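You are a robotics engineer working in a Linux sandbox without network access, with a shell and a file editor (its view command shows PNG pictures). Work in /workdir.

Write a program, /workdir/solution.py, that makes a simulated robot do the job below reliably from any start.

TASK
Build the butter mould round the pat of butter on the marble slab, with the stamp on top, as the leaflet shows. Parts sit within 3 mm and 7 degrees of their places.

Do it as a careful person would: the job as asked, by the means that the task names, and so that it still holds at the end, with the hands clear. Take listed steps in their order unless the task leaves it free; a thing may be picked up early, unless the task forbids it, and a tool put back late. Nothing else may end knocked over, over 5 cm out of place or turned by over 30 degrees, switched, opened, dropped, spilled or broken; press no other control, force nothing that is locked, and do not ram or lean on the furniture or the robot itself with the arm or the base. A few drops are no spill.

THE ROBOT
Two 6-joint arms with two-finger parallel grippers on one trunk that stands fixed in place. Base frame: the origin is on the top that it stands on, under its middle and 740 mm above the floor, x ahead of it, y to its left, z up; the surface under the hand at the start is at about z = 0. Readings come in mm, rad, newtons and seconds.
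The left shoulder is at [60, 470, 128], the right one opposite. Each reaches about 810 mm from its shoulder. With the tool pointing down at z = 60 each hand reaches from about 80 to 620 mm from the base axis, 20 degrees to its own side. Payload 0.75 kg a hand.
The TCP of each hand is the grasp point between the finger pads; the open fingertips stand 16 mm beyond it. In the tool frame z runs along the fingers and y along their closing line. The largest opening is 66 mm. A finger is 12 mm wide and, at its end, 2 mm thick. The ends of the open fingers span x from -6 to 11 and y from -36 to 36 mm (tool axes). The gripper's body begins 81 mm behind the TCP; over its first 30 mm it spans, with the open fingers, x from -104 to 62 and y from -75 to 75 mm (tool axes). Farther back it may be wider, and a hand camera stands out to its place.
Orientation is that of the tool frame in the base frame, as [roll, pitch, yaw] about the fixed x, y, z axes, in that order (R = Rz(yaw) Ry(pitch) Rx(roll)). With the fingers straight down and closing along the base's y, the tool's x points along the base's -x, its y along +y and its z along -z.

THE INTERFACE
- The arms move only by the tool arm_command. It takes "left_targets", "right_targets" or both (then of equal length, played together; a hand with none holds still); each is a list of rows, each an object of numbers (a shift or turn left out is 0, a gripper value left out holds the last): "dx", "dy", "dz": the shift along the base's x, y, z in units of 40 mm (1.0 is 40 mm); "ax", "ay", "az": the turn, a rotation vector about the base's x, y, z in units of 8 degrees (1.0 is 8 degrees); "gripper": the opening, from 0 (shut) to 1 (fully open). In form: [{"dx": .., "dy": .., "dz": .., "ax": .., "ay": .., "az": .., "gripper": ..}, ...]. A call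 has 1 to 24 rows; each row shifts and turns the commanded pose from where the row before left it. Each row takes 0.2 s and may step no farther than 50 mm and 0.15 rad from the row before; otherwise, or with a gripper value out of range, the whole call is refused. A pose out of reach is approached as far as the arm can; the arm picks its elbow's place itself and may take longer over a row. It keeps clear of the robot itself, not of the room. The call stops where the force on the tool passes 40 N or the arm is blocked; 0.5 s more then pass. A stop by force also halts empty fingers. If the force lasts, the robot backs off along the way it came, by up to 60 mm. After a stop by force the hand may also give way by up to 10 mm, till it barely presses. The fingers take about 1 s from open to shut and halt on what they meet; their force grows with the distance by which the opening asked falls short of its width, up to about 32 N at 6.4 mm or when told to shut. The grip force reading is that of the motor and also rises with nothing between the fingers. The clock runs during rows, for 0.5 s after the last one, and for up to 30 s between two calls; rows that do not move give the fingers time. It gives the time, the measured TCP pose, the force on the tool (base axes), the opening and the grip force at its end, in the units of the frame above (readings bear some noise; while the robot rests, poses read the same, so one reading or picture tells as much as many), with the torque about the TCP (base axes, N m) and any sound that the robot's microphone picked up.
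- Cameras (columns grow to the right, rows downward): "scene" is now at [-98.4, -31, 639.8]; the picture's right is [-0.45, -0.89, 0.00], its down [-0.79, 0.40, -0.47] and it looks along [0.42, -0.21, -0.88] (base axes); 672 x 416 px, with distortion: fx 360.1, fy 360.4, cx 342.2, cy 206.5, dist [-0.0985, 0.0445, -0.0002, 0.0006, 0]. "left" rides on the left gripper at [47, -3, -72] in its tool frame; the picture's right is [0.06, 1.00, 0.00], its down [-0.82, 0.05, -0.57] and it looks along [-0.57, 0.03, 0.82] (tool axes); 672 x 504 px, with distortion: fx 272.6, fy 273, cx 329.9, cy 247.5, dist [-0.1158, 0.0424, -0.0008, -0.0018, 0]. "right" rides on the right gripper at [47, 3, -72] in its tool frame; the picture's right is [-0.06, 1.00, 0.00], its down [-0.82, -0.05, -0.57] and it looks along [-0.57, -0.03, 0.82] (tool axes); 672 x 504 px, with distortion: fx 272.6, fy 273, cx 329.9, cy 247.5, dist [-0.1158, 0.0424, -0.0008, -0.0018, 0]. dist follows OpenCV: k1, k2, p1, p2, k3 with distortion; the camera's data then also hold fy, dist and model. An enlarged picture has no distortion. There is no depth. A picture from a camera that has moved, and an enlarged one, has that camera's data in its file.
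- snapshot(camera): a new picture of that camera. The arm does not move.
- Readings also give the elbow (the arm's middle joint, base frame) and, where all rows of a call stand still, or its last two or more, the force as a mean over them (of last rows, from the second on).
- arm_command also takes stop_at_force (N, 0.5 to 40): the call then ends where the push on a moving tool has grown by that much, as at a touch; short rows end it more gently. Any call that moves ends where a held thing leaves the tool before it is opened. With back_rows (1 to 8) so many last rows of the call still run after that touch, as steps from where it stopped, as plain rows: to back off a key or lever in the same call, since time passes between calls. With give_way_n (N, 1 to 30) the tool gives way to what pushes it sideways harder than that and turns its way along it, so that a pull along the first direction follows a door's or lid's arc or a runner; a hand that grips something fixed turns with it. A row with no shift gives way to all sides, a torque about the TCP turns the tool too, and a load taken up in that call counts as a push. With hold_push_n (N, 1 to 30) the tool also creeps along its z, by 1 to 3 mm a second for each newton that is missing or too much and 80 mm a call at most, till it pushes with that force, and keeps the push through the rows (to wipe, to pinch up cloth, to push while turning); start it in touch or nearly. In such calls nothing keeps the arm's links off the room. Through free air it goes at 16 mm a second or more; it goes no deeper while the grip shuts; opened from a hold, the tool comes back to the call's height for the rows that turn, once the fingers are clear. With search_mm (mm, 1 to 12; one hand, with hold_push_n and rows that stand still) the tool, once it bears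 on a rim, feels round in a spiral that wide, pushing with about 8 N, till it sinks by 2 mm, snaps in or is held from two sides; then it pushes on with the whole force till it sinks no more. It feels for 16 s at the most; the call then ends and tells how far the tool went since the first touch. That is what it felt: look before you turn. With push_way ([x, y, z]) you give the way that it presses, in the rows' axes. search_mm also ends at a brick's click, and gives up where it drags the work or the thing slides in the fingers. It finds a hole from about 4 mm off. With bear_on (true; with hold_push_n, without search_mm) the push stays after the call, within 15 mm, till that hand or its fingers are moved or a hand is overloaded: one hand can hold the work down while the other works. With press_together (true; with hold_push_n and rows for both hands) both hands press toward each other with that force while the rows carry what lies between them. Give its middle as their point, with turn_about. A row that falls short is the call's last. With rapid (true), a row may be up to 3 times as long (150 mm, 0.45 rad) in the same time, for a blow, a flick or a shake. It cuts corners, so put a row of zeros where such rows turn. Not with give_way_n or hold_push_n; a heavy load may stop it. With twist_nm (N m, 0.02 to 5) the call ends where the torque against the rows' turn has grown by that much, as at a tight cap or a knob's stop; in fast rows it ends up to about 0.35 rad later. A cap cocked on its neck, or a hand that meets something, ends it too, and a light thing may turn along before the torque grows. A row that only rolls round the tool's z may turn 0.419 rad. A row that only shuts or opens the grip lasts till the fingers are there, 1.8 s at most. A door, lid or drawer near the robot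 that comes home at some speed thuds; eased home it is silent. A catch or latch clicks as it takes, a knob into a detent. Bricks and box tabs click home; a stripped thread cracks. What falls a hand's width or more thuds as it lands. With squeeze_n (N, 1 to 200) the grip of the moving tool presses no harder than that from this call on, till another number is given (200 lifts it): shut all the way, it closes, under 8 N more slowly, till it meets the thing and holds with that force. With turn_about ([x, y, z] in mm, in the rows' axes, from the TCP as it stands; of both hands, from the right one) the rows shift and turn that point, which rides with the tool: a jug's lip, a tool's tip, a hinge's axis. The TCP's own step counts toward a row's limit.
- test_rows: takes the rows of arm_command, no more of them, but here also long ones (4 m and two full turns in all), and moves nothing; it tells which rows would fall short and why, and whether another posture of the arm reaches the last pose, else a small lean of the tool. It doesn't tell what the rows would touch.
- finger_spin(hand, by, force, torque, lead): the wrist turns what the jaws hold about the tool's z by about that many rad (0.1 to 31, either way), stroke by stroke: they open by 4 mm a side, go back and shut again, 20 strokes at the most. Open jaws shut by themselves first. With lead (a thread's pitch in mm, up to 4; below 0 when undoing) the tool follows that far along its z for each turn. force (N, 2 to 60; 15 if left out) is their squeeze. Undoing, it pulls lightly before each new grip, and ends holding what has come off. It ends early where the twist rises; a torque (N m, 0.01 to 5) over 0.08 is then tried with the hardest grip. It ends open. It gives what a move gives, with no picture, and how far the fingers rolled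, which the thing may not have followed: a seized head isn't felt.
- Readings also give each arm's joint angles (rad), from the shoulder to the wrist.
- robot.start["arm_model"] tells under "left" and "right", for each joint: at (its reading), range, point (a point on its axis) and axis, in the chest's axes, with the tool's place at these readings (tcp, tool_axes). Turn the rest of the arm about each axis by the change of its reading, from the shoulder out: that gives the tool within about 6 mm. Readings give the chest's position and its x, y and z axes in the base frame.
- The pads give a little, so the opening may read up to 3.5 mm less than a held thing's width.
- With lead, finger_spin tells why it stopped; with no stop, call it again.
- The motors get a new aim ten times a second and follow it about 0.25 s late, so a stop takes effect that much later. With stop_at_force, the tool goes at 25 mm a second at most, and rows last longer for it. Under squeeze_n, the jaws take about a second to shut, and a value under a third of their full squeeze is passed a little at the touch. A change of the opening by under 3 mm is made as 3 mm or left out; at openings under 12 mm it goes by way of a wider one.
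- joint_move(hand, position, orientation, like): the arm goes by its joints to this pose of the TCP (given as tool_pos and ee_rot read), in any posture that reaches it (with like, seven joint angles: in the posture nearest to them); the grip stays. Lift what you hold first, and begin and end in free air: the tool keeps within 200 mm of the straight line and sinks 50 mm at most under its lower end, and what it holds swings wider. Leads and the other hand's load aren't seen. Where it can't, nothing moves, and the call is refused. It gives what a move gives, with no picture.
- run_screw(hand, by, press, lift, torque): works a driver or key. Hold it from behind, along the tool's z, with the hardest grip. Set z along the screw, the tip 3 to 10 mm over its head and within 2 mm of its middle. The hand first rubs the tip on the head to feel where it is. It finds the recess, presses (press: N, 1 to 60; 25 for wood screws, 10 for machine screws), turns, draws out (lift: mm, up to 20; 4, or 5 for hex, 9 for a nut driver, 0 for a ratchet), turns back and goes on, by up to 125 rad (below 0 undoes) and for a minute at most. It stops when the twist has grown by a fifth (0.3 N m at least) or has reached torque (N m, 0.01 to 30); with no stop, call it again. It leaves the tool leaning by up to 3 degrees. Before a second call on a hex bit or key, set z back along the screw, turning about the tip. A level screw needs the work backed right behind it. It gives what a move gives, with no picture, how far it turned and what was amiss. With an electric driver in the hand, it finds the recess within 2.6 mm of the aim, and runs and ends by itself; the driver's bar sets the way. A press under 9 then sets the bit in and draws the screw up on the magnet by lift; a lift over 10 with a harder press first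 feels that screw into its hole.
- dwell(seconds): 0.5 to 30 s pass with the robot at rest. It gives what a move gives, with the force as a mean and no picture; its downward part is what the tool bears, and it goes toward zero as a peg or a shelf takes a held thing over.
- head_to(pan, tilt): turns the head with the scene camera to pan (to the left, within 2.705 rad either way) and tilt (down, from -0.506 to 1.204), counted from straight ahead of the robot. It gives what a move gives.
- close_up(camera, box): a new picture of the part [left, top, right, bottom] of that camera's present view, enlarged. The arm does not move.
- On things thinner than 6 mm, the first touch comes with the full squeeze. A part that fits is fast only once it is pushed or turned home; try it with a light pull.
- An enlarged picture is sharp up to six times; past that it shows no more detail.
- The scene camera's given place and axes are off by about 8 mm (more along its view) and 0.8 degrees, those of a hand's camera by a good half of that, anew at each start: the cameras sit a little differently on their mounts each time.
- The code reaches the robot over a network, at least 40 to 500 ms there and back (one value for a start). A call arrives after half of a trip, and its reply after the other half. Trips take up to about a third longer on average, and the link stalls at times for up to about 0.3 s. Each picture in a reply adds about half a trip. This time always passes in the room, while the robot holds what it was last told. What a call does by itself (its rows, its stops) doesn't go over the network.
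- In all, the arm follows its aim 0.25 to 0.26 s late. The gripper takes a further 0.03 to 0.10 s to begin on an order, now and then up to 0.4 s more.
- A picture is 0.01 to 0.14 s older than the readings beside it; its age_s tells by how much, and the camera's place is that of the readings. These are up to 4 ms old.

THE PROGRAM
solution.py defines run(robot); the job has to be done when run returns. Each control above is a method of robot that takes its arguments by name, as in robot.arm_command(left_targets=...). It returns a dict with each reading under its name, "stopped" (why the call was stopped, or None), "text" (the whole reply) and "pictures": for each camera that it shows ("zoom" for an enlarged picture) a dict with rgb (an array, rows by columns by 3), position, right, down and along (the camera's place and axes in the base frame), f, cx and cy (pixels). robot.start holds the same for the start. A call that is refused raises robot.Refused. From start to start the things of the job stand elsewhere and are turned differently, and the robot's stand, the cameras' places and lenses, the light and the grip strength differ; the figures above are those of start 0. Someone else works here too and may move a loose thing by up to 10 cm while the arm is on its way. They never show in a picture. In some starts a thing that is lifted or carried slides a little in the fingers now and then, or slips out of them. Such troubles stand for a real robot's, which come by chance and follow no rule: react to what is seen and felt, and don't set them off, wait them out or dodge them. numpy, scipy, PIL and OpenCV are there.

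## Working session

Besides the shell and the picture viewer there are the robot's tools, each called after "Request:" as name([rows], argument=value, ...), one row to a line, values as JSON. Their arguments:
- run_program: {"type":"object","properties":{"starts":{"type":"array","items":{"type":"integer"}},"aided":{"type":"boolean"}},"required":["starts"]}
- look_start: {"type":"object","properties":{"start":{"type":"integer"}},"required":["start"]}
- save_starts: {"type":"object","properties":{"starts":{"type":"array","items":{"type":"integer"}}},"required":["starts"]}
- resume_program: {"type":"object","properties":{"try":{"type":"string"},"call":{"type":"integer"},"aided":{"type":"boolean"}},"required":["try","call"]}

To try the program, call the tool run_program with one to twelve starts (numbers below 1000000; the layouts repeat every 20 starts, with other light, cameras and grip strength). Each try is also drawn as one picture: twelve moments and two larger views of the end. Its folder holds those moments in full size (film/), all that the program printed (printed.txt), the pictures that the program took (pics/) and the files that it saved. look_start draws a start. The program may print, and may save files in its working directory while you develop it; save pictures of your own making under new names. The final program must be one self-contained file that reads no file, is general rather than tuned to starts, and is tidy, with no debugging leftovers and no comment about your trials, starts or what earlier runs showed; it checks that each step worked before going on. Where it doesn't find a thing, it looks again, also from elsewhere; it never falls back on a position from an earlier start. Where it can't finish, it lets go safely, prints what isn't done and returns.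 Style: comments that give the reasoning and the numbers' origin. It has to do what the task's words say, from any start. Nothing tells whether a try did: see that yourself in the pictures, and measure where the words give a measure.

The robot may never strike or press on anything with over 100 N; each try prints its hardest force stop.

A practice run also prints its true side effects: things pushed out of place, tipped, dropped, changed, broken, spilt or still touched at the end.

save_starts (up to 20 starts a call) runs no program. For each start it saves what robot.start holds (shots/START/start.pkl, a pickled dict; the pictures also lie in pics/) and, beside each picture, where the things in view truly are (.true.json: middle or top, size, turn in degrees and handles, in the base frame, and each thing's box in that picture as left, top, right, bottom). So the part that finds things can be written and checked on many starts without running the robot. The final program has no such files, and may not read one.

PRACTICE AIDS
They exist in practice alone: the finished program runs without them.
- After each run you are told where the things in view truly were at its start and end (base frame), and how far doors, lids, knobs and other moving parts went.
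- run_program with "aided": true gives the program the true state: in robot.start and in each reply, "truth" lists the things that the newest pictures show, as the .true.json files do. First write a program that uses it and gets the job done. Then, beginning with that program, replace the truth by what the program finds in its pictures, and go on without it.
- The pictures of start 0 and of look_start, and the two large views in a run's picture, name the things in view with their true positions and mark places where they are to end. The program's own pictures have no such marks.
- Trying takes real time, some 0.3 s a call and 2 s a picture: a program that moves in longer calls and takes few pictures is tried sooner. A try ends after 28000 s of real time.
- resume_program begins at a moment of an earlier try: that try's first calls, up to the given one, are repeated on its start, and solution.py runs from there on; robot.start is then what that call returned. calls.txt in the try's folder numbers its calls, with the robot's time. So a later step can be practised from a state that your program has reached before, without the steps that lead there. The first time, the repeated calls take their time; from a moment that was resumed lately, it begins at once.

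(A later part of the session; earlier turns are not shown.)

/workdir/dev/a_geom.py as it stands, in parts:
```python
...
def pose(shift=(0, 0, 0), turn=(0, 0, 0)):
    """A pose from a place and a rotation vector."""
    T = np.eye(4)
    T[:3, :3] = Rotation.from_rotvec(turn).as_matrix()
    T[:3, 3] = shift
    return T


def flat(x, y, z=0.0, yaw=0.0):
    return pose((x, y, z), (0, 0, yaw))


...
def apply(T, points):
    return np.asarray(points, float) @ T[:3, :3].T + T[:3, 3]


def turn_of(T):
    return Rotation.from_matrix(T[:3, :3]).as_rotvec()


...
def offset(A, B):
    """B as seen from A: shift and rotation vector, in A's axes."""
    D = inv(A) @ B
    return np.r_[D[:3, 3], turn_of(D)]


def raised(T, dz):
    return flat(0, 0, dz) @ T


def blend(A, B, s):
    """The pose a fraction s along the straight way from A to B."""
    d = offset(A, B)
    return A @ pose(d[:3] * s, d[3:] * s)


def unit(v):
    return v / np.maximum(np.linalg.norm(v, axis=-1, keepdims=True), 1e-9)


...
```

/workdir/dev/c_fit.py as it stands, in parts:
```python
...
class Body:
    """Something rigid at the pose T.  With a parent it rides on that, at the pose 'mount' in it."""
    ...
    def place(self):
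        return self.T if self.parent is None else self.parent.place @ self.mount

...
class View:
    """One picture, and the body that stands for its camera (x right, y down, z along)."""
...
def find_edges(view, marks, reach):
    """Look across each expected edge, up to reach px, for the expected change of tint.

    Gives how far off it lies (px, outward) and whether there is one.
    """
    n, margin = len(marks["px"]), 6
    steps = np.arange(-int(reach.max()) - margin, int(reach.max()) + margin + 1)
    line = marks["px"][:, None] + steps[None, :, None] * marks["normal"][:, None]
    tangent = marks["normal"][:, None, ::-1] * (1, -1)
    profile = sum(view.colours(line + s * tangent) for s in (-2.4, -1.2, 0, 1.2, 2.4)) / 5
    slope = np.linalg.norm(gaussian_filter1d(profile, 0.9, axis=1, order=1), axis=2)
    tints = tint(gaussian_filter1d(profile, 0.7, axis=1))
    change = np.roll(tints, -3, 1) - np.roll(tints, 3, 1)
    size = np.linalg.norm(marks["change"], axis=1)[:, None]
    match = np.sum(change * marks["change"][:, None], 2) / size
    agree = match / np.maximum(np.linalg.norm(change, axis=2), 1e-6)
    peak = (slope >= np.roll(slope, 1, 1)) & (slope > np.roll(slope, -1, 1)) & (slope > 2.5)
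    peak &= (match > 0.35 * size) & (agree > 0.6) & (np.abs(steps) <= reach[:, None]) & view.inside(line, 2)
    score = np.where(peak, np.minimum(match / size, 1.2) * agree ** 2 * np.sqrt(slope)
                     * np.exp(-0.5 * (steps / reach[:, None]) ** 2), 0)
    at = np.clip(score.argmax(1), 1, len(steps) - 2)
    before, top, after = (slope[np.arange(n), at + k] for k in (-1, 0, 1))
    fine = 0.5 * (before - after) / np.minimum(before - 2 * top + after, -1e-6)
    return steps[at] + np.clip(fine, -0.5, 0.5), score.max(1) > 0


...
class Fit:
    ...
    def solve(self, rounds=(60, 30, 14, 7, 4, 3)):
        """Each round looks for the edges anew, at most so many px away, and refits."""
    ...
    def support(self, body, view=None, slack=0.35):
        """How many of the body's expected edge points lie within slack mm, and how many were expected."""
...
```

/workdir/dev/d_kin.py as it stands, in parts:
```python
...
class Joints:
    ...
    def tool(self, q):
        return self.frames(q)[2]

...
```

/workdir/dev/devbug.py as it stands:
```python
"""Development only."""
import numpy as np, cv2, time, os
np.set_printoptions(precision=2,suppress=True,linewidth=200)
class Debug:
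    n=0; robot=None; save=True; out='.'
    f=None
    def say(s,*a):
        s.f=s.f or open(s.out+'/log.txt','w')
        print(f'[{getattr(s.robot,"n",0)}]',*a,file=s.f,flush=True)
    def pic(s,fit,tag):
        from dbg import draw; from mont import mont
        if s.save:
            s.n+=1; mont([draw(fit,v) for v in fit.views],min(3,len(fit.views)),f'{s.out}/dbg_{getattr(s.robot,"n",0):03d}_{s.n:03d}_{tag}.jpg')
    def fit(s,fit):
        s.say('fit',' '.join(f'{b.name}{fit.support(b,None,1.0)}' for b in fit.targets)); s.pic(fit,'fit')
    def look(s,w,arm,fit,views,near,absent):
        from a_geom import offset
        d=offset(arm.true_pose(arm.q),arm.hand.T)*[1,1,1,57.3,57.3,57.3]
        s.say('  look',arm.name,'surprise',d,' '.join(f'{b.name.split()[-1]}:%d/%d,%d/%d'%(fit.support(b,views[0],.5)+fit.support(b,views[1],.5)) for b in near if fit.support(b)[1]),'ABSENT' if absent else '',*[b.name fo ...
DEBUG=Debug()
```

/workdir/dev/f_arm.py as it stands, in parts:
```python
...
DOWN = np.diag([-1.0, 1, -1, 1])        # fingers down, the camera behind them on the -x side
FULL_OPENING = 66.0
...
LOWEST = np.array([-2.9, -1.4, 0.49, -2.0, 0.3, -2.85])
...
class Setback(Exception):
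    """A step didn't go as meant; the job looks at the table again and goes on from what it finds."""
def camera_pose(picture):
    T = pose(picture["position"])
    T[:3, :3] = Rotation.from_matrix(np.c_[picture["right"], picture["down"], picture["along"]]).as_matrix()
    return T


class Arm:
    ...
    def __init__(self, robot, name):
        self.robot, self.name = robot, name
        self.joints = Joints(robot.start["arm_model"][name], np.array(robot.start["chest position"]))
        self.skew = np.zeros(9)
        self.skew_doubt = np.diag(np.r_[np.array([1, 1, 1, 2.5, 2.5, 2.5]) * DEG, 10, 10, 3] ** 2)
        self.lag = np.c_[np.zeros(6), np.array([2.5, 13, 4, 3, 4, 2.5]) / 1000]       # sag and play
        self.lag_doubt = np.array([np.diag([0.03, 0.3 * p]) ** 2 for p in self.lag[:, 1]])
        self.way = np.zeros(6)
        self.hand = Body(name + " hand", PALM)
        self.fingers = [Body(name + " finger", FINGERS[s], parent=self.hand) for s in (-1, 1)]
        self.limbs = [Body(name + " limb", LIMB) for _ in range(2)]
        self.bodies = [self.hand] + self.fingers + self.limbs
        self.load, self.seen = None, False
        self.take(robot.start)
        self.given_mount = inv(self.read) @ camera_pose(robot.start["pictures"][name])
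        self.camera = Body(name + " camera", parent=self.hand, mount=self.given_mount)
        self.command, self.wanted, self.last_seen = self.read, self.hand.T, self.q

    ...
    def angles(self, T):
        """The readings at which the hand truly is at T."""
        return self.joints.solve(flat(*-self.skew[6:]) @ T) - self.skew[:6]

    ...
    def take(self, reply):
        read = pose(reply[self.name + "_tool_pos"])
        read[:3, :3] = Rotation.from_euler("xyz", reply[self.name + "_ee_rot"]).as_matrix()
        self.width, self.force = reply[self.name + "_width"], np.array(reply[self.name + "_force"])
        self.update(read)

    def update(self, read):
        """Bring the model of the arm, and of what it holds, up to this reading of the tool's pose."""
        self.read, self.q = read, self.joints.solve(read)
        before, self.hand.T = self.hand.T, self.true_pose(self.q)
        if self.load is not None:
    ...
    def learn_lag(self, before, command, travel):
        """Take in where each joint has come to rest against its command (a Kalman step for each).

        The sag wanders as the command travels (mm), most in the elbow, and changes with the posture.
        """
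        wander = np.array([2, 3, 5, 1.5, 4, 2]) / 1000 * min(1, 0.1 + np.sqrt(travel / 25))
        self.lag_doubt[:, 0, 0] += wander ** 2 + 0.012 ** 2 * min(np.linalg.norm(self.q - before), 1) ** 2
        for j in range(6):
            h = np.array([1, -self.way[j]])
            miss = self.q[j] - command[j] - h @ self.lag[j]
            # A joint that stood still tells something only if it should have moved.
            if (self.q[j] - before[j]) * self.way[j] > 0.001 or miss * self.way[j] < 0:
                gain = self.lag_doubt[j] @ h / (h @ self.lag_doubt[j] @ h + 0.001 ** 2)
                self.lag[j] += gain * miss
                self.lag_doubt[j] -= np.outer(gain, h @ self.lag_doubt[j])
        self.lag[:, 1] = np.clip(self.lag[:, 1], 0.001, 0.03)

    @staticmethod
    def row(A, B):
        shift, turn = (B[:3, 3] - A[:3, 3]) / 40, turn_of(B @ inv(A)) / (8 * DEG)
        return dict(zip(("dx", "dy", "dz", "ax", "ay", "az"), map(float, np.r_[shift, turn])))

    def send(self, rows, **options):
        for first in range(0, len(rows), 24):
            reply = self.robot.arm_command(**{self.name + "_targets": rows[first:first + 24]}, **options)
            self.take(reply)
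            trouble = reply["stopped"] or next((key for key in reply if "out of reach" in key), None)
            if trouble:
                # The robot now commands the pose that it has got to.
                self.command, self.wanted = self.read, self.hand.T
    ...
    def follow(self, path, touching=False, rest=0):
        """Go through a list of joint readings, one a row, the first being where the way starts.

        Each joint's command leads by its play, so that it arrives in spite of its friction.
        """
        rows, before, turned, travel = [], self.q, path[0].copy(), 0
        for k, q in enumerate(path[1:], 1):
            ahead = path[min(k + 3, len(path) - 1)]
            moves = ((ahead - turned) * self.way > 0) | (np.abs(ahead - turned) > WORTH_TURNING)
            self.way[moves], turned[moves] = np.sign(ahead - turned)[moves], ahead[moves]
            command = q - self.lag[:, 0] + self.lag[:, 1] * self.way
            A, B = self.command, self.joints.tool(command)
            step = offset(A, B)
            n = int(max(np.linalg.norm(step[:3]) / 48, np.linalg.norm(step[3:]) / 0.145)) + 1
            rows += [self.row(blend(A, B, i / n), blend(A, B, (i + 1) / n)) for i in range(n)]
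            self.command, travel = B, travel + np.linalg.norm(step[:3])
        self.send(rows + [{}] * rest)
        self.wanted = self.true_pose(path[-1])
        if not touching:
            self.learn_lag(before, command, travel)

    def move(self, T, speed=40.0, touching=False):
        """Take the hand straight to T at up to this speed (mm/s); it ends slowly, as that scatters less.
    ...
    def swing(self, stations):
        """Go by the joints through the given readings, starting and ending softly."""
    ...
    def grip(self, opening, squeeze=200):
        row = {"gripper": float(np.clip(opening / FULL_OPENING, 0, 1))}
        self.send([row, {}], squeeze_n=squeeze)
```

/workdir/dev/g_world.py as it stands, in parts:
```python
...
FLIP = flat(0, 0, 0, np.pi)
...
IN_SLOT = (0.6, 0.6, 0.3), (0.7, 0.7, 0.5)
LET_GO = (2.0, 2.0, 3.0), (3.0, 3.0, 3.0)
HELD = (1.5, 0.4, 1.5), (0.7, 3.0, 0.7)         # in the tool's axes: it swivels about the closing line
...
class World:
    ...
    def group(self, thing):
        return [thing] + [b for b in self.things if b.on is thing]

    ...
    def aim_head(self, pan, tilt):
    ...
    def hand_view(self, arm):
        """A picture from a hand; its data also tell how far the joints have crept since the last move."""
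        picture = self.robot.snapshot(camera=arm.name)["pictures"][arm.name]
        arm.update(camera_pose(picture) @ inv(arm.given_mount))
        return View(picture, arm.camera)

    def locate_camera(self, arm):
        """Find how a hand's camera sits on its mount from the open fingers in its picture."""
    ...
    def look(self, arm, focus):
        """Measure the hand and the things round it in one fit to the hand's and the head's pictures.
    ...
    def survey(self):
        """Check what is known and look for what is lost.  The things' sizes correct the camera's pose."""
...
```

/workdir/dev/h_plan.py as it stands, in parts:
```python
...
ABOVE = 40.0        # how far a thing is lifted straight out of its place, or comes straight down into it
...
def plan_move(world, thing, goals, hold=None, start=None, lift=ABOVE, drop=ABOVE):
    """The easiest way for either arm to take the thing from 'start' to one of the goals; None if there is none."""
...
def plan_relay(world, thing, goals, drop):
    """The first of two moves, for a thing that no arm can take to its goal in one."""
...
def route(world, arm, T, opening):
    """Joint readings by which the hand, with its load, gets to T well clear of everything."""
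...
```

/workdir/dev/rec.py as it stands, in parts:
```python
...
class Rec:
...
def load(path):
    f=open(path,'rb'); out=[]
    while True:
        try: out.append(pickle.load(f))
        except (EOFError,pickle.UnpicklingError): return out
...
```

```bash
cd /workdir; python3 - <<'E'
import re
def sub(path,a,b):
    s=open(path).read(); assert s.count(a)==1,(path,a,s.count(a)); open(path,'w').write(s.replace(a,b))
sub('dev/c_fit.py','''    size = np.linalg.norm(marks["change"], axis=1)[:, None]
''','''    # Where the two colours differ enough, the far side may also lie in shade, down to a third of its light.
    coloured = np.linalg.norm(marks["change"][:, :2], axis=1, keepdims=True) > 0.15
    change[..., 2] -= coloured * np.clip(change[..., 2] - marks["change"][:, 2:], -0.35, 0)
    size = np.linalg.norm(marks["change"], axis=1)[:, None]
''')
sub('dev/g_world.py','''        """A picture from a hand; its data also tell how far the joints have crept since the last move."""
        picture = self.robot.snapshot(camera=arm.name)["pictures"][arm.name]
        arm.update(camera_pose(picture) @ inv(arm.given_mount))
        return View(picture, arm.camera)
''','''        return View(self.robot.snapshot(camera=arm.name)["pictures"][arm.name], arm.camera)
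''')
sub('dev/f_arm.py','''        self.given_mount = inv(self.read) @ camera_pose(robot.start["pictures"][name])
        self.camera = Body(name + " camera", parent=self.hand, mount=self.given_mount)
''','''        mount = inv(self.read) @ camera_pose(robot.start["pictures"][name])
        self.camera = Body(name + " camera", parent=self.hand, mount=mount)
''')
sub('dev/f_arm.py','''        read = pose(reply[self.name + "_tool_pos"])
        read[:3, :3] = Rotation.from_euler("xyz", reply[self.name + "_ee_rot"]).as_matrix()
        self.width, self.force = reply[self.name + "_width"], np.array(reply[self.name + "_force"])
        self.update(read)

    def update(self, read):
        """Bring the model of the arm, and of what it holds, up to this reading of the tool's pose."""
        self.read, self.q = read, self.joints.solve(read)
''','''        """Bring the model of the arm, and of what it holds, up to these readings."""
        self.read = pose(reply[self.name + "_tool_pos"])
        self.read[:3, :3] = Rotation.from_euler("xyz", reply[self.name + "_ee_rot"]).as_matrix()
        self.q, self.width = self.joints.solve(self.read), reply[self.name + "_width"]
''')
sub('dev/f_arm.py','''        wander = np.array([2, 3, 5, 1.5, 4, 2]) / 1000 * min(1, 0.1 + np.sqrt(travel / 25))
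''','''        wander = np.array([2, 2.5, 4, 1.5, 3, 2]) / 1000 * min(1, 0.4 + travel / 60)
''')
sub('dev/f_arm.py','''@ h + 0.001 ** 2)''','''@ h + 0.002 ** 2)''')
sub('dev/f_arm.py','''        row = {"gripper": float(np.clip(opening / FULL_OPENING, 0, 1))}
        self.send([row, {}], squeeze_n=squeeze)
''','''        """Set the fingers.  The joints' commands first go to where they rest, so that the hand doesn't spring."""
        rest = self.joints.tool(self.q - self.lag[:, 0])
        rows = self.rows_to(rest) + [{}, {"gripper": float(np.clip(opening / FULL_OPENING, 0, 1))}, {}]
        self.way, self.wanted = np.zeros(6), self.hand.T
        self.send(rows, squeeze_n=squeeze)
''')
sub('dev/f_arm.py','''    @staticmethod
    def row(A, B):
        shift, turn = (B[:3, 3] - A[:3, 3]) / 40, turn_of(B @ inv(A)) / (8 * DEG)
        return dict(zip(("dx", "dy", "dz", "ax", "ay", "az"), map(float, np.r_[shift, turn])))
''','''    def rows_to(self, T):
        """The rows, each within the robot's limits, that take the command on to T."""
        step = np.r_[T[:3, 3] - self.command[:3, 3], turn_of(T @ inv(self.command))]
        n = int(max(np.linalg.norm(step[:3]) / 48, np.linalg.norm(step[3:]) / 0.145)) + 1
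        self.command = T
        values = step / n / np.repeat((40, 8 * DEG), 3)
        return [dict(zip(("dx", "dy", "dz", "ax", "ay", "az"), map(float, values)))] * n
''')
sub('dev/f_arm.py','''            A, B = self.command, self.joints.tool(command)
            step = offset(A, B)
            n = int(max(np.linalg.norm(step[:3]) / 48, np.linalg.norm(step[3:]) / 0.145)) + 1
            rows += [self.row(blend(A, B, i / n), blend(A, B, (i + 1) / n)) for i in range(n)]
            self.command, travel = B, travel + np.linalg.norm(step[:3])
''','''            T = self.joints.tool(command)
            travel += np.linalg.norm((T - self.command)[:3, 3])
            rows += self.rows_to(T)
''')
E
cat > dev/i_job.py <<'E'
from h_plan import *
# ======================================================================
# The job
# ======================================================================
# The places in the slab's frame, each in all the ways round that a part may sit in it.  The slab's top
# is at 24, its grooves are 10 deep, the pat is 36 high, and the notches are 90 apart.
PAT_PLACES = [[flat(0, 0, 24), flat(0, 0, 24) @ FLIP]]
SIDE_PLACES = [[flat(0, -30.5, 14)], [FLIP @ flat(0, -30.5, 14)]]
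END_PLACES = [[flat(x, 0, 24), flat(x, 0, 24) @ FLIP] for x in (-45, 45)]
STAMP_PLACES = [[flat(0, 0, 60), flat(0, 0, 60) @ FLIP]]
IN_DEGREES = np.array([1, 1, 1, DEG, DEG, DEG])


def askew(shift, degrees=(0, 0, 0), pivot=(0, 0, 0)):
    """A pose near a thing's place: turned about one of its points, then shifted."""
    return pose(np.add(shift, pivot), np.multiply(degrees, DEG)) @ pose(np.negative(pivot))


def within_reach(arm, T):
    """T, drawn toward the shoulder as far as is needed."""
    inward = unit(arm.joints.shoulder[:2] - T[:2, 3])
    poses = [flat(*pull * inward) @ T for pull in range(0, 200, 5)]
    return next((P for P in poses if arm.angles(P)[2] > LOWEST[2]), poses[-1])


def within(T, aim, close):
    """T is nearer to the aim than 'close': mm along, and degrees about, the aim's axes."""
    return bool(np.all(np.abs(offset(aim, T) / IN_DEGREES) < close))


class Job:
    def __init__(self, robot):
        self.world = w = World(robot)
        # In the leaflet's order: the parts, their places, how far above these they come in, and how.
        self.steps = [([w.pat], PAT_PLACES, 30, self.put_pat), (w.sides, SIDE_PLACES, 55, self.put_side),
                      (w.ends, END_PLACES, 65, self.put_end), ([w.stamp], STAMP_PLACES, 45, self.put_stamp)]

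    # ---------------------------------------------------------------- moving
    def travel(self, arm, T):
        arm.swing(route(self.world, arm, within_reach(arm, T), arm.width))

    def park(self, arm):
        """Take a hand out to its own side, where it hides nothing from the head."""
        side = np.sign(arm.joints.shoulder[1])
        T = flat(290, 400 * side, 230, -0.3 * side) @ DOWN
        if np.linalg.norm(arm.hand.T[:3, 3] - T[:3, 3]) > 40:
            self.travel(arm, T)

    def steer(self, arm, body, aim, focus, close):
        """Move and look until the body (the hand or its load) is within 'close' of aim().

        Each move scatters by a millimetre or two.  The readings are right over such short ways, so they
        serve for the corrections between the pictures.
        """
        for _ in range(3):
            for _ in range(4):
                arm.move(aim() @ inv(body.T) @ arm.hand.T)
                DEBUG.say("    move", offset(aim(), body.T) / IN_DEGREES)
                if within(body.T, aim(), close):
                    break
            self.world.look(arm, focus)
            DEBUG.say("steer", offset(aim(), body.T) / IN_DEGREES)
            if within(body.T, aim(), 1.25 * np.array(close)):
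                return
        if not within(body.T, aim(), 3 * np.array(close)):
            raise Setback(f"the {body.name} does not get to where it should")

    def pick(self, plan):
        world, arm, thing, hold = self.world, plan.arm, plan.thing, plan.hold
        for other in world.arms:
            if other is not arm:
                self.park(other)
        self.travel(arm, raised(thing.T @ plan.grip, 70))
        arm.grip(hold.opening)
        world.look(arm, [thing])
        self.steer(arm, arm.hand, lambda: raised(thing.T @ plan.grip, 32), [thing], (4, 3, 6, 2, 3, 2))
        self.steer(arm, arm.hand, lambda: thing.T @ plan.grip, [thing], (2.5, 1.3, 2, 1, 2, 1))
        arm.grip(0, hold.squeeze)
        DEBUG.say("gripped", arm.width, DEBUG.robot.last[arm.name + "_grip_force"])
        if not hold.width - 4.5 < arm.width < hold.width + 2:
            arm.grip(hold.opening)
            raise Setback(f"the fingers did not close on the {thing.name}")
        for rider in world.group(thing)[1:]:
            rider.on = None
        # The fingers have drawn it to their middle.
        aside = offset(arm.hand.T, thing.T @ plan.grip)[1]
        thing.T = flat(*-aside * arm.hand.T[:3, 1]) @ thing.T
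        arm.load, thing.on, thing.leeway, self.plan = thing, arm.hand, HELD, plan
        arm.move(raised(arm.hand.T, ABOVE))
        world.look(arm, [thing])
        DEBUG.say("in hand", offset(plan.grip, inv(thing.T) @ arm.hand.T) / IN_DEGREES)

    def let_go(self, arm, base):
        """Open the fingers a little, and leave straight upward."""
        thing, arm.load = arm.load, None
        thing.on, thing.leeway = base, LET_GO
        arm.grip(min(arm.width + 14, FULL_OPENING))
        arm.move(within_reach(arm, raised(arm.hand.T, 45)))
        self.world.look(arm, [thing])
        thing.leeway = IN_SLOT

    def bring(self, arm, T, focus):
        self.travel(arm, T @ inv(arm.load.T) @ arm.hand.T)
        self.world.look(arm, focus)

    def push(self, arm, T, speed=12):
        """Aim the load at T, whatever it meets on the way: the soft joints give, at about 1 N a mm."""
        arm.move(T @ inv(arm.load.T) @ arm.hand.T, speed, touching=True)

    def set_down(self, arm, place, base, close):
        """Stand the load on a level top, within 'close' of place()."""
        thing, focus = arm.load, [arm.load] + [base] * (base is not None)
        self.bring(arm, raised(place(), 45), focus)
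        self.steer(arm, thing, lambda: raised(place(), 14), focus, (3, 3, 4, 1.5, 1.5, 2))
        for leniency in (1, 1, 1.2, 1.5, 2):
            self.steer(arm, thing, lambda: raised(place(), 4), focus, (close, close, 2, 1, 1, close))
            self.push(arm, place())
            if offset(place(), thing.T)[2] > 1.5:
                self.push(arm, raised(place(), -2))
            self.world.look(arm, focus)
            DEBUG.say("down", offset(place(), thing.T) / IN_DEGREES)
            if within(thing.T, place(), leniency * np.array((close, close, 2, 3, 3, close))):
                break
            arm.move(raised(arm.hand.T, 5))
        self.let_go(arm, base)

    def enter(self, arm, place, rim, corner, tilt, play, clear):
        """Bring the load down into an opening whose rim is so high above its place.

        It is tilted so that one corner leads.  That corner goes in, 'clear' short of the walls, and is
        then drawn against them, which lines up all the rest.  'play' is the way from the place to them.
        """
        thing, focus = arm.load, [arm.load, self.world.slab]
        toward = np.sign(play)

        def at(beyond, depth, share=1.0):
            return place() @ askew((*(play + beyond * toward), rim - depth), share * np.array(tilt), corner)

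        for _ in range(4):
            self.steer(arm, thing, lambda: at(-np.array(clear), -5), focus, (1.2, 1.2, 2.5, 1, 1, 0.5))
            self.push(arm, at(-np.array(clear), 3.5))
            for beyond in np.unique([(-clear[0], 2), (2 * abs(toward[0]), 2)], axis=0):
                self.push(arm, at(beyond, 5))
                DEBUG.say("cornered", offset(place(), thing.T) / IN_DEGREES)
            self.push(arm, at(0.5, 8.5, 0.3))
            self.world.look(arm, focus)
            DEBUG.say("levelled", offset(place(), thing.T) / IN_DEGREES, DEBUG.force(arm))
            foot = thing.shape.corners[thing.shape.corners[:, 2] == 0]
            if apply(inv(place()) @ thing.T, foot)[:, 2].max() < rim - 1.2:
                return
            arm.move(raised(arm.hand.T, 10))
            self.world.look(arm, focus)
        raise Setback(f"the {thing.name} does not go in")

    def seat(self, arm, place, heights, home):
        """Guide the load down, aiming at these heights above its place, and let go once it is below 'home'."""
        thing, focus = arm.load, [arm.load, self.world.slab]
        for z in heights:
            self.push(arm, raised(place(), z), 20)
            self.world.look(arm, focus)
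            DEBUG.say("seat", z, offset(place(), thing.T) / IN_DEGREES, DEBUG.force(arm), arm.width)
            if offset(place(), thing.T)[2] < home:
                break
        self.let_go(arm, self.world.slab)

    # ---------------------------------------------------------------- the steps
    def put_pat(self, arm, place):
        self.set_down(arm, lambda: self.world.slab.T @ place, self.world.slab, 1.1)

    def put_side(self, arm, place):
        world, side = self.world, arm.load
        # Both sides go toward the same end of their grooves, the one that the pat is nearer to.
        first = next((b for b in world.sides if b.on is world.slab), world.pat)
        end = np.copysign(1, offset(world.slab.T @ place, first.T)[0])
        corner, tilt = (64 * end, 5.5, 0), (-3, 3 * end, 0)
        self.bring(arm, world.slab.T @ place @ flat(0, -5, 70), [side, world.slab])
        self.steer(arm, side, lambda: world.slab.T @ place @ askew((-2.5 * end, -4, 54), tilt, corner),
                   [side, world.slab], (3, 2, 5, 2, 2, 1))
        self.enter(arm, lambda: world.slab.T @ place, 10, corner, tilt, np.array([end, 0.3]), (3.5, 2.6))
        self.seat(arm, lambda: world.slab.T @ place @ flat(0.8 * end, 0), (-1.5, -4, -7), 1.5)

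    def notch_line(self, place):
        """An end's place, set right between the two notches as they now stand."""
        T = self.world.slab.T @ place
        notches = [min((apply(inv(T) @ b.T, (x, 3.5, 62)) for x in (-45, 45)), key=lambda p: abs(p[0]))
                   for b in self.world.sides]
        a, b = sorted(notches, key=lambda p: p[1])
        return T @ flat(*(a + b)[:2] / 2, 0, -np.arctan2(*(b - a)[:2]))

    def put_end(self, arm, place):
        self.bring(arm, raised(self.notch_line(place), 85), [arm.load, self.world.slab])
        self.enter(arm, lambda: self.notch_line(place), 52, (0, 28.2, 0), (-6, 0, 0), np.array([0, 0.8]), (0, 2.4))
        self.seat(arm, lambda: self.notch_line(place), (25, -1, -4, -7), 1.5)

    def cavity(self, place):
        """The stamp's place, set right between the four boards as they now stand."""
        T = self.world.slab.T @ place
        middle = [np.mean([apply(inv(T) @ b.T, (0, 0, 62)) for b in pair], 0)
                  for pair in (self.world.ends, self.world.sides)]
        return T @ flat(middle[0][0], middle[1][1])

    def put_stamp(self, arm, place):
        self.bring(arm, raised(self.cavity(place), 65), [arm.load, self.world.slab])
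        self.enter(arm, lambda: self.cavity(place), 30, (40, 0, 0), (0, 5, 0), np.array([1.0, 0]), (3, 0))
        self.enter(arm, lambda: self.cavity(place), 16, (0, 24, 0), (-6, 0, 0), np.array([0, 1.0]), (0, 3))
        self.seat(arm, lambda: self.cavity(place), (1.5, 0, -1.5), 3.5)

    # ---------------------------------------------------------------- the order of work
    def sits(self, thing, ways):
        """The thing is in its place, with a margin for the measurement on the task's 3 mm and 7 degrees."""
        if thing in self.world.lost or thing.leeway is HELD:
            return False
        middle = pose(thing.shape.middle)
        misses = [offset(self.world.slab.T @ place @ middle, thing.T @ middle) / IN_DEGREES for place in ways]
        return any(np.linalg.norm(m[:3]) < 2.6 and np.linalg.norm(m[3:]) < 5 for m in misses)

    def to_do(self):
        """The first unfinished step, with only its loose parts and its empty places."""
        for things, places, drop, put in self.steps:
            empty = [ways for ways in places if not any(self.sits(b, ways) for b in things)]
            if empty:
                return [b for b in things if not any(self.sits(b, ways) for ways in places)], empty, drop, put
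        return None

    def choose(self, loose, empty, drop):
        """Pair the parts with the places so that the moves are easiest in all; gives the one to begin with."""
        world, best = self.world, None
        goals = [[world.slab.T @ place for place in ways] for ways in empty]
        for order in itertools.permutations(loose):
            plans = [(plan_move(world, thing, ways, drop=drop), thing, ways) for thing, ways in zip(order, goals)]
            costs = [plan.cost if plan else 20 for plan, _, _ in plans]
            if best is None or sum(costs) < best[0]:
                best = sum(costs), plans[int(np.argmin(costs))]
        plan, thing, ways = best[1]
        return (plan, True) if plan else (plan_relay(world, thing, ways, drop), False)

    def work(self):
        world = self.world
        while step := self.to_do():
            loose, empty, drop, put = step
            if all(arm.load is None for arm in world.arms):
                plan, direct = self.choose(loose, empty, drop)
                if plan is None:
                    raise Setback(f"no arm can bring the {loose[0].name}")
                DEBUG.say("PLAN", plan.thing.name, plan.arm.name, round(plan.cost, 1), direct, plan.goal[:3, 3])
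                plan.place, plan.direct = inv(world.slab.T) @ plan.goal, direct
                self.pick(plan)
            plan = self.plan
            if plan.direct:
                put(plan.arm, plan.place)
            else:
                self.set_down(plan.arm, lambda: plan.goal, world.slab if plan.thing is world.pat else None, 3)
            DEBUG.say("PUT", plan.thing.name, offset(world.slab.T @ plan.place, plan.thing.T) / IN_DEGREES)

    def prepare(self):
        world = self.world
        for a, s in zip(world.arms, (1, -1)):
            a.swing([a.angles(flat(290, s * 400, 230, -s * 0.3) @ DOWN)])
            world.locate_camera(a)
        world.aim_head(0, 1.08)
        world.survey()

    def recover(self):
        world = self.world
        for arm in world.arms:
            if arm.load is not None and arm.width < self.plan.hold.width - 5:
                world.lost.add(arm.load)
                arm.load.on, arm.load = None, None
            if arm.hand.T[2, 3] < 170:
                arm.move(within_reach(arm, raised(arm.hand.T, min(70, 180 - arm.hand.T[2, 3]))))
        for arm in world.arms:
            self.park(arm)
        world.survey()
        if world.lost - {world.leaflet}:
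            raise Setback("not found: " + ", ".join(b.name for b in world.lost))
E
python3 - <<'E'
s=open('/workdir/dev/devbug.py').read()
s=s.replace("DEBUG=Debug()","""    def force(s,arm): return np.array(s.robot.last[arm.name+'_force'])
    prev={}
    def truth(s):
        tr=s.robot.truth or []
        for t in tr:
            c=np.array(t['centre'],float); old=s.prev.setdefault(t['name'],[])
            if not any(np.linalg.norm(c-o[0])<8 and abs(t.get('tilt',0)-o[1])<10 for o in old[-3:]):
                old.append((c,t.get('tilt',0))); s.say('      TRUTH',t['name'],t['centre'],'yaw',t.get('yaw'),'tilt',t.get('tilt'))
DEBUG=Debug()""").replace("s.pic(fit,'look')","s.pic(fit,'look'); s.truth()").replace("s.pic(fit,'fit')","s.pic(fit,'fit'); s.truth()")
open('/workdir/dev/devbug.py','w').write(s)
E
cat > /tmp/sol_job.py <<'E'
import sys; sys.path.insert(0,'/workdir/dev')
from i_job import *
from rec import Rec
import time
def run(robot):
    t0=time.time()
    robot=DEBUG.robot=Rec(robot); j=Job(robot); w=j.world
    j.prepare()
    for k in range(3):
        try:
            if k: j.recover()
            j.work()
            for a in w.arms: j.park(a)
            w.survey()
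            print('to do',j.to_do())
            break
        except Setback as e: print('SETBACK',robot.n,e); DEBUG.say('SETBACK',e)
    print(time.time()-t0)
E
cp /tmp/sol_job.py solution.py; python3 - <<'E'
import sys; sys.path.insert(0,'/workdir/dev')
from i_job import *
import pickle,glob
for f in sorted(glob.glob('/tmp/d013/look_*.pkl'))[-12::2]+['/tmp/d013/look_238.pkl']:
    fit,near=pickle.load(open(f,'rb')); a=[fit.support(b,None,.5) for b in near]; T=[b.T for b in near]
    fit.solve((6,4,3)); print(f[-7:],[(b.name[-4:],x,fit.support(b,None,.5),round(float(np.linalg.norm(offset(t,b.T)[:3])),2)) for b,x,t in zip(near,a,T) if x[1]])
E
```

```text
203.pkl [('slab', (67, 70), (67, 70), 0.01), ('lock', (120, 136), (120, 136), 0.0), ('side', (14, 15), (14, 15), 0.01), ('side', (17, 28), (26, 28), 0.05), (' end', (87, 88), (87, 88), 0.0), (' end', (64, 66), (64, 66), 0.01), ('tter', (19, 19), (20, 20), 0.01)]
209.pkl [('slab', (66, 69), (66, 69), 0.0), ('lock', (107, 125), (107, 125), 0.0), ('side', (14, 15), (14, 15), 0.0), ('side', (14, 15), (14, 15), 0.0), (' end', (47, 47), (47, 47), 0.0), (' end', (73, 74), (73, 74), 0.0), ('tter', (10, 10), (10, 10), 0.0)]
215.pkl [('slab', (188, 197), (188, 196), 0.01), ('lock', (59, 62), (59, 62), 0.0), ('lock', (48, 70), (48, 70), 0.02), ('side', (73, 74), (74, 75), 0.03), ('side', (61, 90), (113, 119), 0.26), (' end', (29, 33), (30, 33), 0.2), (' end', (43, 43), (43, 43), 0.15), ('tter', (56, 57), (56, 57), 0.03)]
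223.pkl [('slab', (169, 173), (169, 173), 0.0), ('lock', (39, 40), (39, 40), 0.0), ('lock', (48, 68), (48, 68), 0.01), ('side', (38, 40), (38, 40), 0.01), ('side', (72, 107), (101, 107), 0.14), (' end', (32, 36), (34, 35), 0.17), (' end', (23, 25), (23, 25), 0.02), ('tter', (58, 60), (58, 60), 0.01)]
229.pkl [('slab', (178, 183), (178, 183), 0.0), ('lock', (29, 30), (29, 30), 0.0), ('lock', (48, 72), (49, 72), 0.02), ('side', (34, 35), (34, 35), 0.01), ('side', (80, 115), (108, 115), 0.04), (' end', (24, 33), (33, 33), 2.21), (' end', (13, 15), (14, 15), 0.23), ('tter', (58, 60), (57, 59), 0.1)]
235.pkl [('slab', (165, 168), (165, 168), 0.0), ('lock', (17, 17), (17, 17), 0.0), ('lock', (49, 75), (49, 75), 0.04), ('side', (29, 30), (29, 30), 0.08), ('side', (69, 100), (98, 100), 0.07), (' end', (13, 20), (19, 21), 2.31), (' end', (4, 4), (4, 4), 0.05), ('tter', (26, 26), (26, 26), 0.05)]
238.pkl [('slab', (136, 140), (137, 141), 0.01), ('lock', (54, 81), (54, 81), 0.02), ('side', (27, 27), (29, 29), 0.29), ('side', (71, 100), (99, 102), 0.22), (' end', (14, 32), (26, 27), 3.67), (' end', (4, 4), (4, 4), 0.02), ('tter', (28, 28), (28, 28), 0.04)]
```

Request:
run_program(starts=[3,5,12], aided=true)

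```text
start 3: the program ran to its end; ended at 172 s after 94 calls; force stops 0; side effects: bm butter broken; picture: runs/015_start3/film.png
truly, at the start (base frame, mm): grooved marble slab middle [219.0, 13.0, 12.0], turned -84.0 degrees; long mould side middle [354.0, -116.0, 39.0], turned -59.0 degrees; short mould end middle [177.0, 226.0, 41.0], turned -79.0 degrees; long mould side middle [402.0, -87.0, 39.0], turned -59.0 degrees; short mould end middle [187.0, 173.0, 41.0], turned -79.0 degrees; pat of butter middle [373.0, 209.0, 22.0], turned -105.0 degrees; butter stamp middle [155.0, -205.0, 28.0], turned 103.0 degrees; long slotted block middle [378.0, -101.0, 10.0], turned -59.0 degrees; butter dish middle [373.0, 209.0, 6.0], turned -109.0 degrees; leaflet middle [585.0, -35.0, 133.0], turned -98.0 degrees; small slotted block middle [182.0, 200.0, 10.0], turned -79.0 degrees
truly, at the end (base frame, mm): grooved marble slab middle [219.0, 13.0, 12.0], turned -84.0 degrees; long mould side middle [354.0, -116.0, 39.0], turned -59.0 degrees; short mould end middle [177.0, 226.0, 41.0], turned -79.0 degrees; long mould side middle [402.0, -87.0, 39.0], turned -59.0 degrees; short mould end middle [187.0, 173.0, 41.0], turned -79.0 degrees; pat of butter middle [226.0, 14.0, 42.0], turned -84.0 degrees; butter stamp middle [155.0, -205.0, 28.0], turned 103.0 degrees; long slotted block middle [378.0, -101.0, 10.0], turned -59.0 degrees; small slotted block middle [182.0, 200.0, 10.0], turned -79.0 degrees; butter dish middle [373.0, 209.0, 6.0], turned -110.0 degrees; leaflet middle [585.0, -35.0, 133.0], turned -98.0 degrees
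SETBACK 55 the fingers did not close on the pat of butter
SETBACK 74 the fingers did not close on the pat of butter
SETBACK 94 the fingers did not close on the pat of butter
201.30833506584167

start 5: the program ran to its end; ended at 273 s after 176 calls; force stops 0; side effects: none; picture: runs/015_start5/film.png
truly, at the start (base frame, mm): grooved marble slab middle [159.0, 62.0, 12.0], turned -86.0 degrees; long mould side middle [201.0, -136.0, 39.0], turned -103.0 degrees; short mould end middle [36.0, 189.0, 41.0], turned -99.0 degrees; long mould side middle [256.0, -149.0, 39.0], turned -103.0 degrees; short mould end middle [28.0, 136.0, 41.0], turned -99.0 degrees; pat of butter middle [291.0, 240.0, 22.0], turned -85.0 degrees; butter stamp middle [46.0, -109.0, 28.0], turned -92.0 degrees; butter dish middle [291.0, 240.0, 6.0], turned -89.0 degrees; long slotted block middle [229.0, -142.0, 10.0], turned -103.0 degrees; leaflet middle [482.0, -1.0, 133.0], turned -94.0 degrees; small slotted block middle [32.0, 163.0, 10.0], turned -99.0 degrees
truly, at the end (base frame, mm): grooved marble slab middle [159.0, 62.0, 12.0], turned -86.0 degrees; long mould side middle [128.0, 60.0, 45.0], turned -86.0 degrees; short mould end middle [156.0, 107.0, 57.0], turned -87.0 degrees; long mould side middle [189.0, 63.0, 45.0], turned 94.0 degrees; short mould end middle [28.0, 136.0, 41.0], turned -99.0 degrees; pat of butter middle [155.0, 63.0, 42.0], turned -86.0 degrees; butter stamp middle [46.0, -109.0, 28.0], turned -92.0 degrees; butter dish middle [291.0, 240.0, 6.0], turned -89.0 degrees; long slotted block middle [229.0, -142.0, 10.0], turned -103.0 degrees; small slotted block middle [32.0, 163.0, 10.0], turned -99.0 degrees
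SETBACK 27 not seen where expected: the hand
SETBACK 169 no arm can bring the pat of butter
SETBACK 176 no arm can bring the pat of butter
342.07979917526245

start 12: the program ran to its end; ended at 232 s after 147 calls; force stops 0; side effects: none; picture: runs/015_start12/film.png
truly, at the start (base frame, mm): grooved marble slab middle [228.0, 13.0, 12.0], turned 99.0 degrees; long mould side middle [294.0, -231.0, 39.0], turned -105.0 degrees; short mould end middle [242.0, 246.0, 41.0], turned -111.0 degrees; long mould side middle [348.0, -246.0, 39.0], turned -105.0 degrees; short mould end middle [222.0, 196.0, 41.0], turned -111.0 degrees; pat of butter middle [415.0, 200.0, 22.0], turned -98.0 degrees; butter stamp middle [169.0, -293.0, 28.0], turned 167.0 degrees; leaflet middle [515.0, -111.0, 133.0], turned -94.0 degrees; small slotted block middle [232.0, 221.0, 10.0], turned -111.0 degrees; butter dish middle [415.0, 200.0, 6.0], turned -102.0 degrees; long slotted block middle [321.0, -239.0, 10.0], turned -105.0 degrees
truly, at the end (base frame, mm): grooved marble slab middle [228.0, 13.0, 12.0], turned 99.0 degrees; long mould side middle [198.0, 8.0, 45.0], turned -81.0 degrees; short mould end middle [242.0, 246.0, 41.0], turned -111.0 degrees; long mould side middle [258.0, 17.0, 45.0], turned 99.0 degrees; short mould end middle [222.0, 196.0, 41.0], turned -111.0 degrees; pat of butter middle [224.0, 13.0, 42.0], turned -81.0 degrees; butter stamp middle [169.0, -293.0, 28.0], turned 167.0 degrees; long slotted block middle [319.0, -239.0, 10.0], turned -105.0 degrees; small slotted block middle [232.0, 221.0, 10.0], turned -111.0 degrees; butter dish middle [415.0, 200.0, 6.0], turned -102.0 degrees; leaflet middle [515.0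, -111.0, 133.0], turned -94.0 degrees
SETBACK 135 no arm can bring the pat of butter
SETBACK 142 no arm can bring the pat of butter
SETBACK 147 no arm can bring the pat of butter
288.1051399707794
```

```bash
cd /workdir; cut -c1-220 runs/015_start3/log.txt | grep -v TRUTH | head -70; echo; grep -E "PUT|PLAN|SETBACK|down|levell|seat|corner" runs/015_start12/log.txt | cut -c1-200;  echo; grep -E "PUT|PLAN|SETBACK|down|levell|seat|corner" runs/015_start5/log.txt | cut -c1-200
```

```text
[9] fit slab(268, 268)
[10] fit long block(44, 47) long side(66, 70) long side(67, 71)
[11] fit small block(93, 104) short end(52, 52) short end(54, 54)
[12] fit pat of butter(81, 81) dish(0, 0)
[13] fit stamp(99, 99)
[13] fit slab(364, 364) long block(58, 61) small block(106, 121) long side(66, 70) long side(73, 77) short end(52, 52) short end(53, 53) pat of butter(81, 81) dish(0, 0) stamp(99, 99)
[13] notches [ 3.63 82.19]
[13] notches [  5.46 134.04]
[13] PLAN pat of butter left 0.3 True [219.26   9.87  24.  ]
[13] route 0 0 0.12 12.0 [40, 40]
[17]   look left surprise [-7.59  1.26  0.26 -0.54 -1.83  0.13] slab:70/72,0/0 block:20/20,0/0 end:7/7,0/0 butter:72/72,72/72 
[18]     move [-1.38 -0.15 -2.15  0.15 -0.35 -0.09]
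[20]   look left surprise [-0.23 -0.36 -0.14 -0.08 -0.03  0.01] slab:68/73,0/0 block:4/6,0/0 butter:77/82,68/68 
[20] steer [-1.49 -0.44 -2.29  0.07 -0.38  0.04]
[21]     move [-0.08 -0.6  -1.18 -0.19 -0.14  0.14]
[23]   look left surprise [ 0.65  0.13  0.2   0.11  0.03 -0.12] slab:52/69,0/0 butter:89/93,37/40 
[23] steer [ 0.62 -0.52 -0.98 -0.08 -0.11  0.1 ]
[24] gripped 43.2 3.2
[27]   look left surprise [ 0.27  0.84 -0.94 -0.11  0.05  0.2 ] slab:54/58,0/0 block:5/9,0/0 butter:74/84,27/55 
[27] in hand [ 0.04  0.12 -1.29  0.12  2.54  0.04]
[27] route 0 0 0.12 0.8 [24, 40]
[30]   look left surprise [-1.22 -0.64  0.68  0.44 -0.1  -0.09] slab:78/78,199/199 block:0/0,11/18 side:0/0,3/3 butter:78/85,18/21 stamp:17/17,0/0 
[31]     move [-0.41 -0.59  1.01  0.06  0.2   0.1 ]
[33]   look left surprise [ 0.11 -0.61  0.02 -0.2  -0.07  0.14] slab:74/74,167/185 block:0/0,11/19 butter:75/84,17/21 stamp:16/17,0/0 
[33] steer [-0.54  0.13  0.8   0.18  0.31 -0.14]
[34]     move [ 0.22 -0.26  1.9  -0.    0.42  0.07]
[36]   look left surprise [ 0.21 -0.01  0.15  0.    0.1  -0.03] slab:75/76,154/159 block:0/0,11/19 butter:82/84,17/21 stamp:16/16,0/0 
[36] steer [ 0.55 -0.39  1.87 -0.09  0.23  0.26]
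[39]   look left surprise [-0.33  0.36 -0.02  0.08 -0.02 -0.09] slab:74/74,152/157 block:0/0,12/19 butter:78/85,15/17 stamp:17/17,0/0 
[39] down [ 0.08 -0.87 -0.51 -0.65  1.85 -0.07]
[43]   look left surprise [ 0.23 -0.28 -0.56 -0.15 -0.02 -0.07] slab:111/111,236/264 block:12/12,0/0 butter:50/75,52/57 stamp:26/26,0/0 
[43] PUT pat of butter [ 0.96 -2.96  0.2   0.5   0.06  0.22]
[43] PLAN pat of butter left 0.3 True [219.21   9.8   23.99]
[43] route 0 0 0.12 6.4 [18, 40]
[47]   look left surprise [-0.23  0.02  0.2  -0.08  0.04 -0.01] slab:104/104,243/271 block:15/15,8/8 side:5/5,0/0 side:8/8,4/4 butter:32/61,55/55 stamp:23/23,0/0 
[48]     move [ 1.37  0.58 -0.3   0.02 -0.26 -0.09]
[50]   look left surprise [-0.18 -0.2   0.46  0.1   0.06  0.04] slab:99/99,240/269 block:14/14,2/2 side:9/10,0/0 butter:36/75,51/53 stamp:26/26,0/0 
[50] steer [ 1.23  0.4  -0.05  0.48 -0.38 -0.07]
[51]     move [ 2.43 -0.27  1.99  0.05  0.39 -0.01]
[53]   look left surprise [-0.14  0.24 -0.38  0.03  0.    0.14] slab:83/83,208/209 block:14/14,0/0 side:8/8,0/0 butter:55/93,20/24 stamp:27/27,0/0 
[53] steer [ 2.29 -0.    1.55  0.09  0.68  0.29]
[54] gripped 38.6 4.7
[55] SETBACK the fingers did not close on the pat of butter
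[56] route 0 0 0.12 12.0 [40, 40]
[59] fit slab(238, 238) pat of butter(48, 72)
[60] fit long block(45, 45) long side(66, 66) long side(67, 67)
[61] fit small block(96, 105) short end(53, 53) short end(55, 55)
[62] fit stamp(99, 99)
[62] notches [92.6   3.69]
[62] notches [137.13   3.74]
[62] PLAN pat of butter left 0.3 True [219.25   9.89  24.  ]
[62] route 0 0 0.12 12.0 [40, 40]
[66]   look left surprise [ 0.22  0.09 -0.04  0.02 -0.04 -0.13] slab:113/113,245/263 block:13/13,10/10 side:14/14,9/9 butter:36/62,57/60 stamp:23/23,0/0 
[67]     move [-0.15  1.67  0.78 -0.13  0.08  0.32]
[69]   look left surprise [-0.04 -0.23  0.17 -0.1  -0.01  0.1 ] slab:97/97,240/264 block:14/14,0/0 side:13/14,0/0 butter:37/77,49/51 stamp:26/26,0/0 
[69] steer [-0.1   0.91  0.27 -0.85 -0.07  0.49]
[70]     move [ 0.33 -0.72 -0.37 -0.13  0.17  0.08]
[72]   look left surprise [ 0.   -0.05 -0.07 -0.02  0.    0.02] slab:81/81,208/219 block:14/14,0/0 side:9/9,0/0 butter:48/93,19/22 stamp:27/27,0/0 
[72] steer [ 0.28 -0.72 -0.44 -0.39  0.33  0.27]
[73] gripped 37.1 2.7
[74] SETBACK the fingers did not close on the pat of butter
[75] route 0 0 0.12 12.0 [40, 40]
[78] fit slab(238, 238) pat of butter(48, 72)
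[79] fit long block(44, 46) long side(67, 67) long side(67, 67)
[80] fit small block(96, 105) short end(53, 53) short end(55, 55)
[81] fit stamp(99, 99)
[81] notches [81.76  4.25]
[81] notches [134.39   3.48]
[81] PLAN pat of butter left 0.3 True [219.25   9.89  24.  ]
[81] route 0 0 0.12 12.0 [40, 40]

[13] PLAN pat of butter left 0.3 True [224.94  13.87  24.  ]
[40] down [ 0.43  0.41  0.22  0.01 -0.06 -0.12]
[44] PUT pat of butter [-1.34 -0.81 -1.83 -0.16  4.05  0.06]
[44] PLAN long side right 0.6 True [194.67   8.87  14.01]
[70] cornered [-4.77 -0.26  9.71 -2.93  3.31  0.49]
[71] cornered [-0.7   0.11  8.92 -2.91  3.43  0.3 ]
[74] levelled [ 1.   -0.45  4.37 -1.18 -0.17  0.12] [-2.1 -3.2 -1.4]
[77] seat -1.5 [-0.01  0.04  0.11  0.14  0.03  0.27] [2.1 7.5 1.9] 9.9
[81] PUT long side [ 0.7   0.12  0.12 -0.03  0.02  0.22]
[81] PLAN long side right 1.1 True [254.85  18.72  14.09]
[111] cornered [ 3.18  0.59  9.57 -2.91 -3.36  0.09]
[112] cornered [ 0.85  1.25 11.3  -3.3  -3.55  0.53]
[115] levelled [-1.35  1.36 10.05 -0.84 -0.17  0.57] [-4.6 -9.   6.3]
[124] cornered [ 1.82  1.06 10.9  -3.13 -3.06  0.18]
[125] cornered [-0.31  1.37 10.54 -3.36 -3.41  0.5 ]
[128] levelled [-0.81  1.08  2.59 -1.59 -0.87  0.07] [-2.9 -5.8 -1.1]
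[131] seat -1.5 [ 0.02  0.12  0.03 -0.54  0.03  0.34] [-3.7 -7.2  1.5] 9.9
[135] PUT long side [-0.88 -0.16 -0.19  0.03 -0.05  0.21]
[135] SETBACK no arm can bring the pat of butter
[142] SETBACK no arm can bring the pat of butter
[147] SETBACK no arm can bring the pat of butter

[13] PLAN pat of butter left 0.2 True [158.54  63.21  24.01]
[27] SETBACK not seen where expected: the hand
[47] down [ 1.41 -0.03 -0.02  0.42  1.05  0.13]
[54] down [ 0.93  0.37 -0.2   0.02  0.79 -0.01]
[58] PUT pat of butter [ 1.49 -0.27  0.25  0.01 -0.04 -0.23]
[58] PLAN long side right 1.6 True [128.04  60.57  13.96]
[84] cornered [ 2.79  0.12 10.08 -3.12 -3.    0.24]
[85] cornered [-0.35 -0.02  8.19 -3.42 -3.45  0.17]
[88] levelled [-0.8   0.17  2.12 -1.47 -1.45 -0.01] [1.1 9.8 1.2]
[91] seat -1.5 [-0.14  0.28  0.53 -0.4  -0.34  0.03] [0.8 9.1 1.6] 10.1
[95] PUT long side [ 0.1   0.03 -0.1   0.07  0.03  0.19]
[95] PLAN long side right 3.7 True [188.78  65.76  14.05]
[121] cornered [ 2.71  1.24  9.38 -3.12 -3.05 -0.11]
[122] cornered [-0.79  1.22  9.75 -3.48 -3.57  0.18]
[125] levelled [-0.71  0.41  2.84 -1.51 -1.77  0.05] [-1.3 -6.9 -1. ]
[128] seat -1.5 [ 0.32 -0.37  0.35 -0.53 -0.07  0.2 ] [-2.2 -8.1 -0.6] 10.1
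[132] PUT long side [-0.46 -0.56  0.15 -0.3  -0.05  0.07]
[132] PLAN short end left 0.1 True [154.48 108.03  24.02]
[156] cornered [ 0.75  2.1  50.44 -6.1  -0.18  0.14]
[159] levelled [-0.11  1.   43.31 -1.59 -0.02  0.35] [-1.5  3.9 -0.4]
[162] seat 25 [ 0.43  1.57 25.68 -0.19  0.07  0.09] [-0.6  0.8  1.8] 6.8
[165] seat -1 [-0.08 -1.32 -0.41 -1.01 -0.    0.29] [-1.  -0.1  6. ] 6.8
[169] PUT short end [-0.31 -1.43  0.24 -0.54  0.04 -1.3 ]
[169] SETBACK no arm can bring the pat of butter
[176] SETBACK no arm can bring the pat of butter
```

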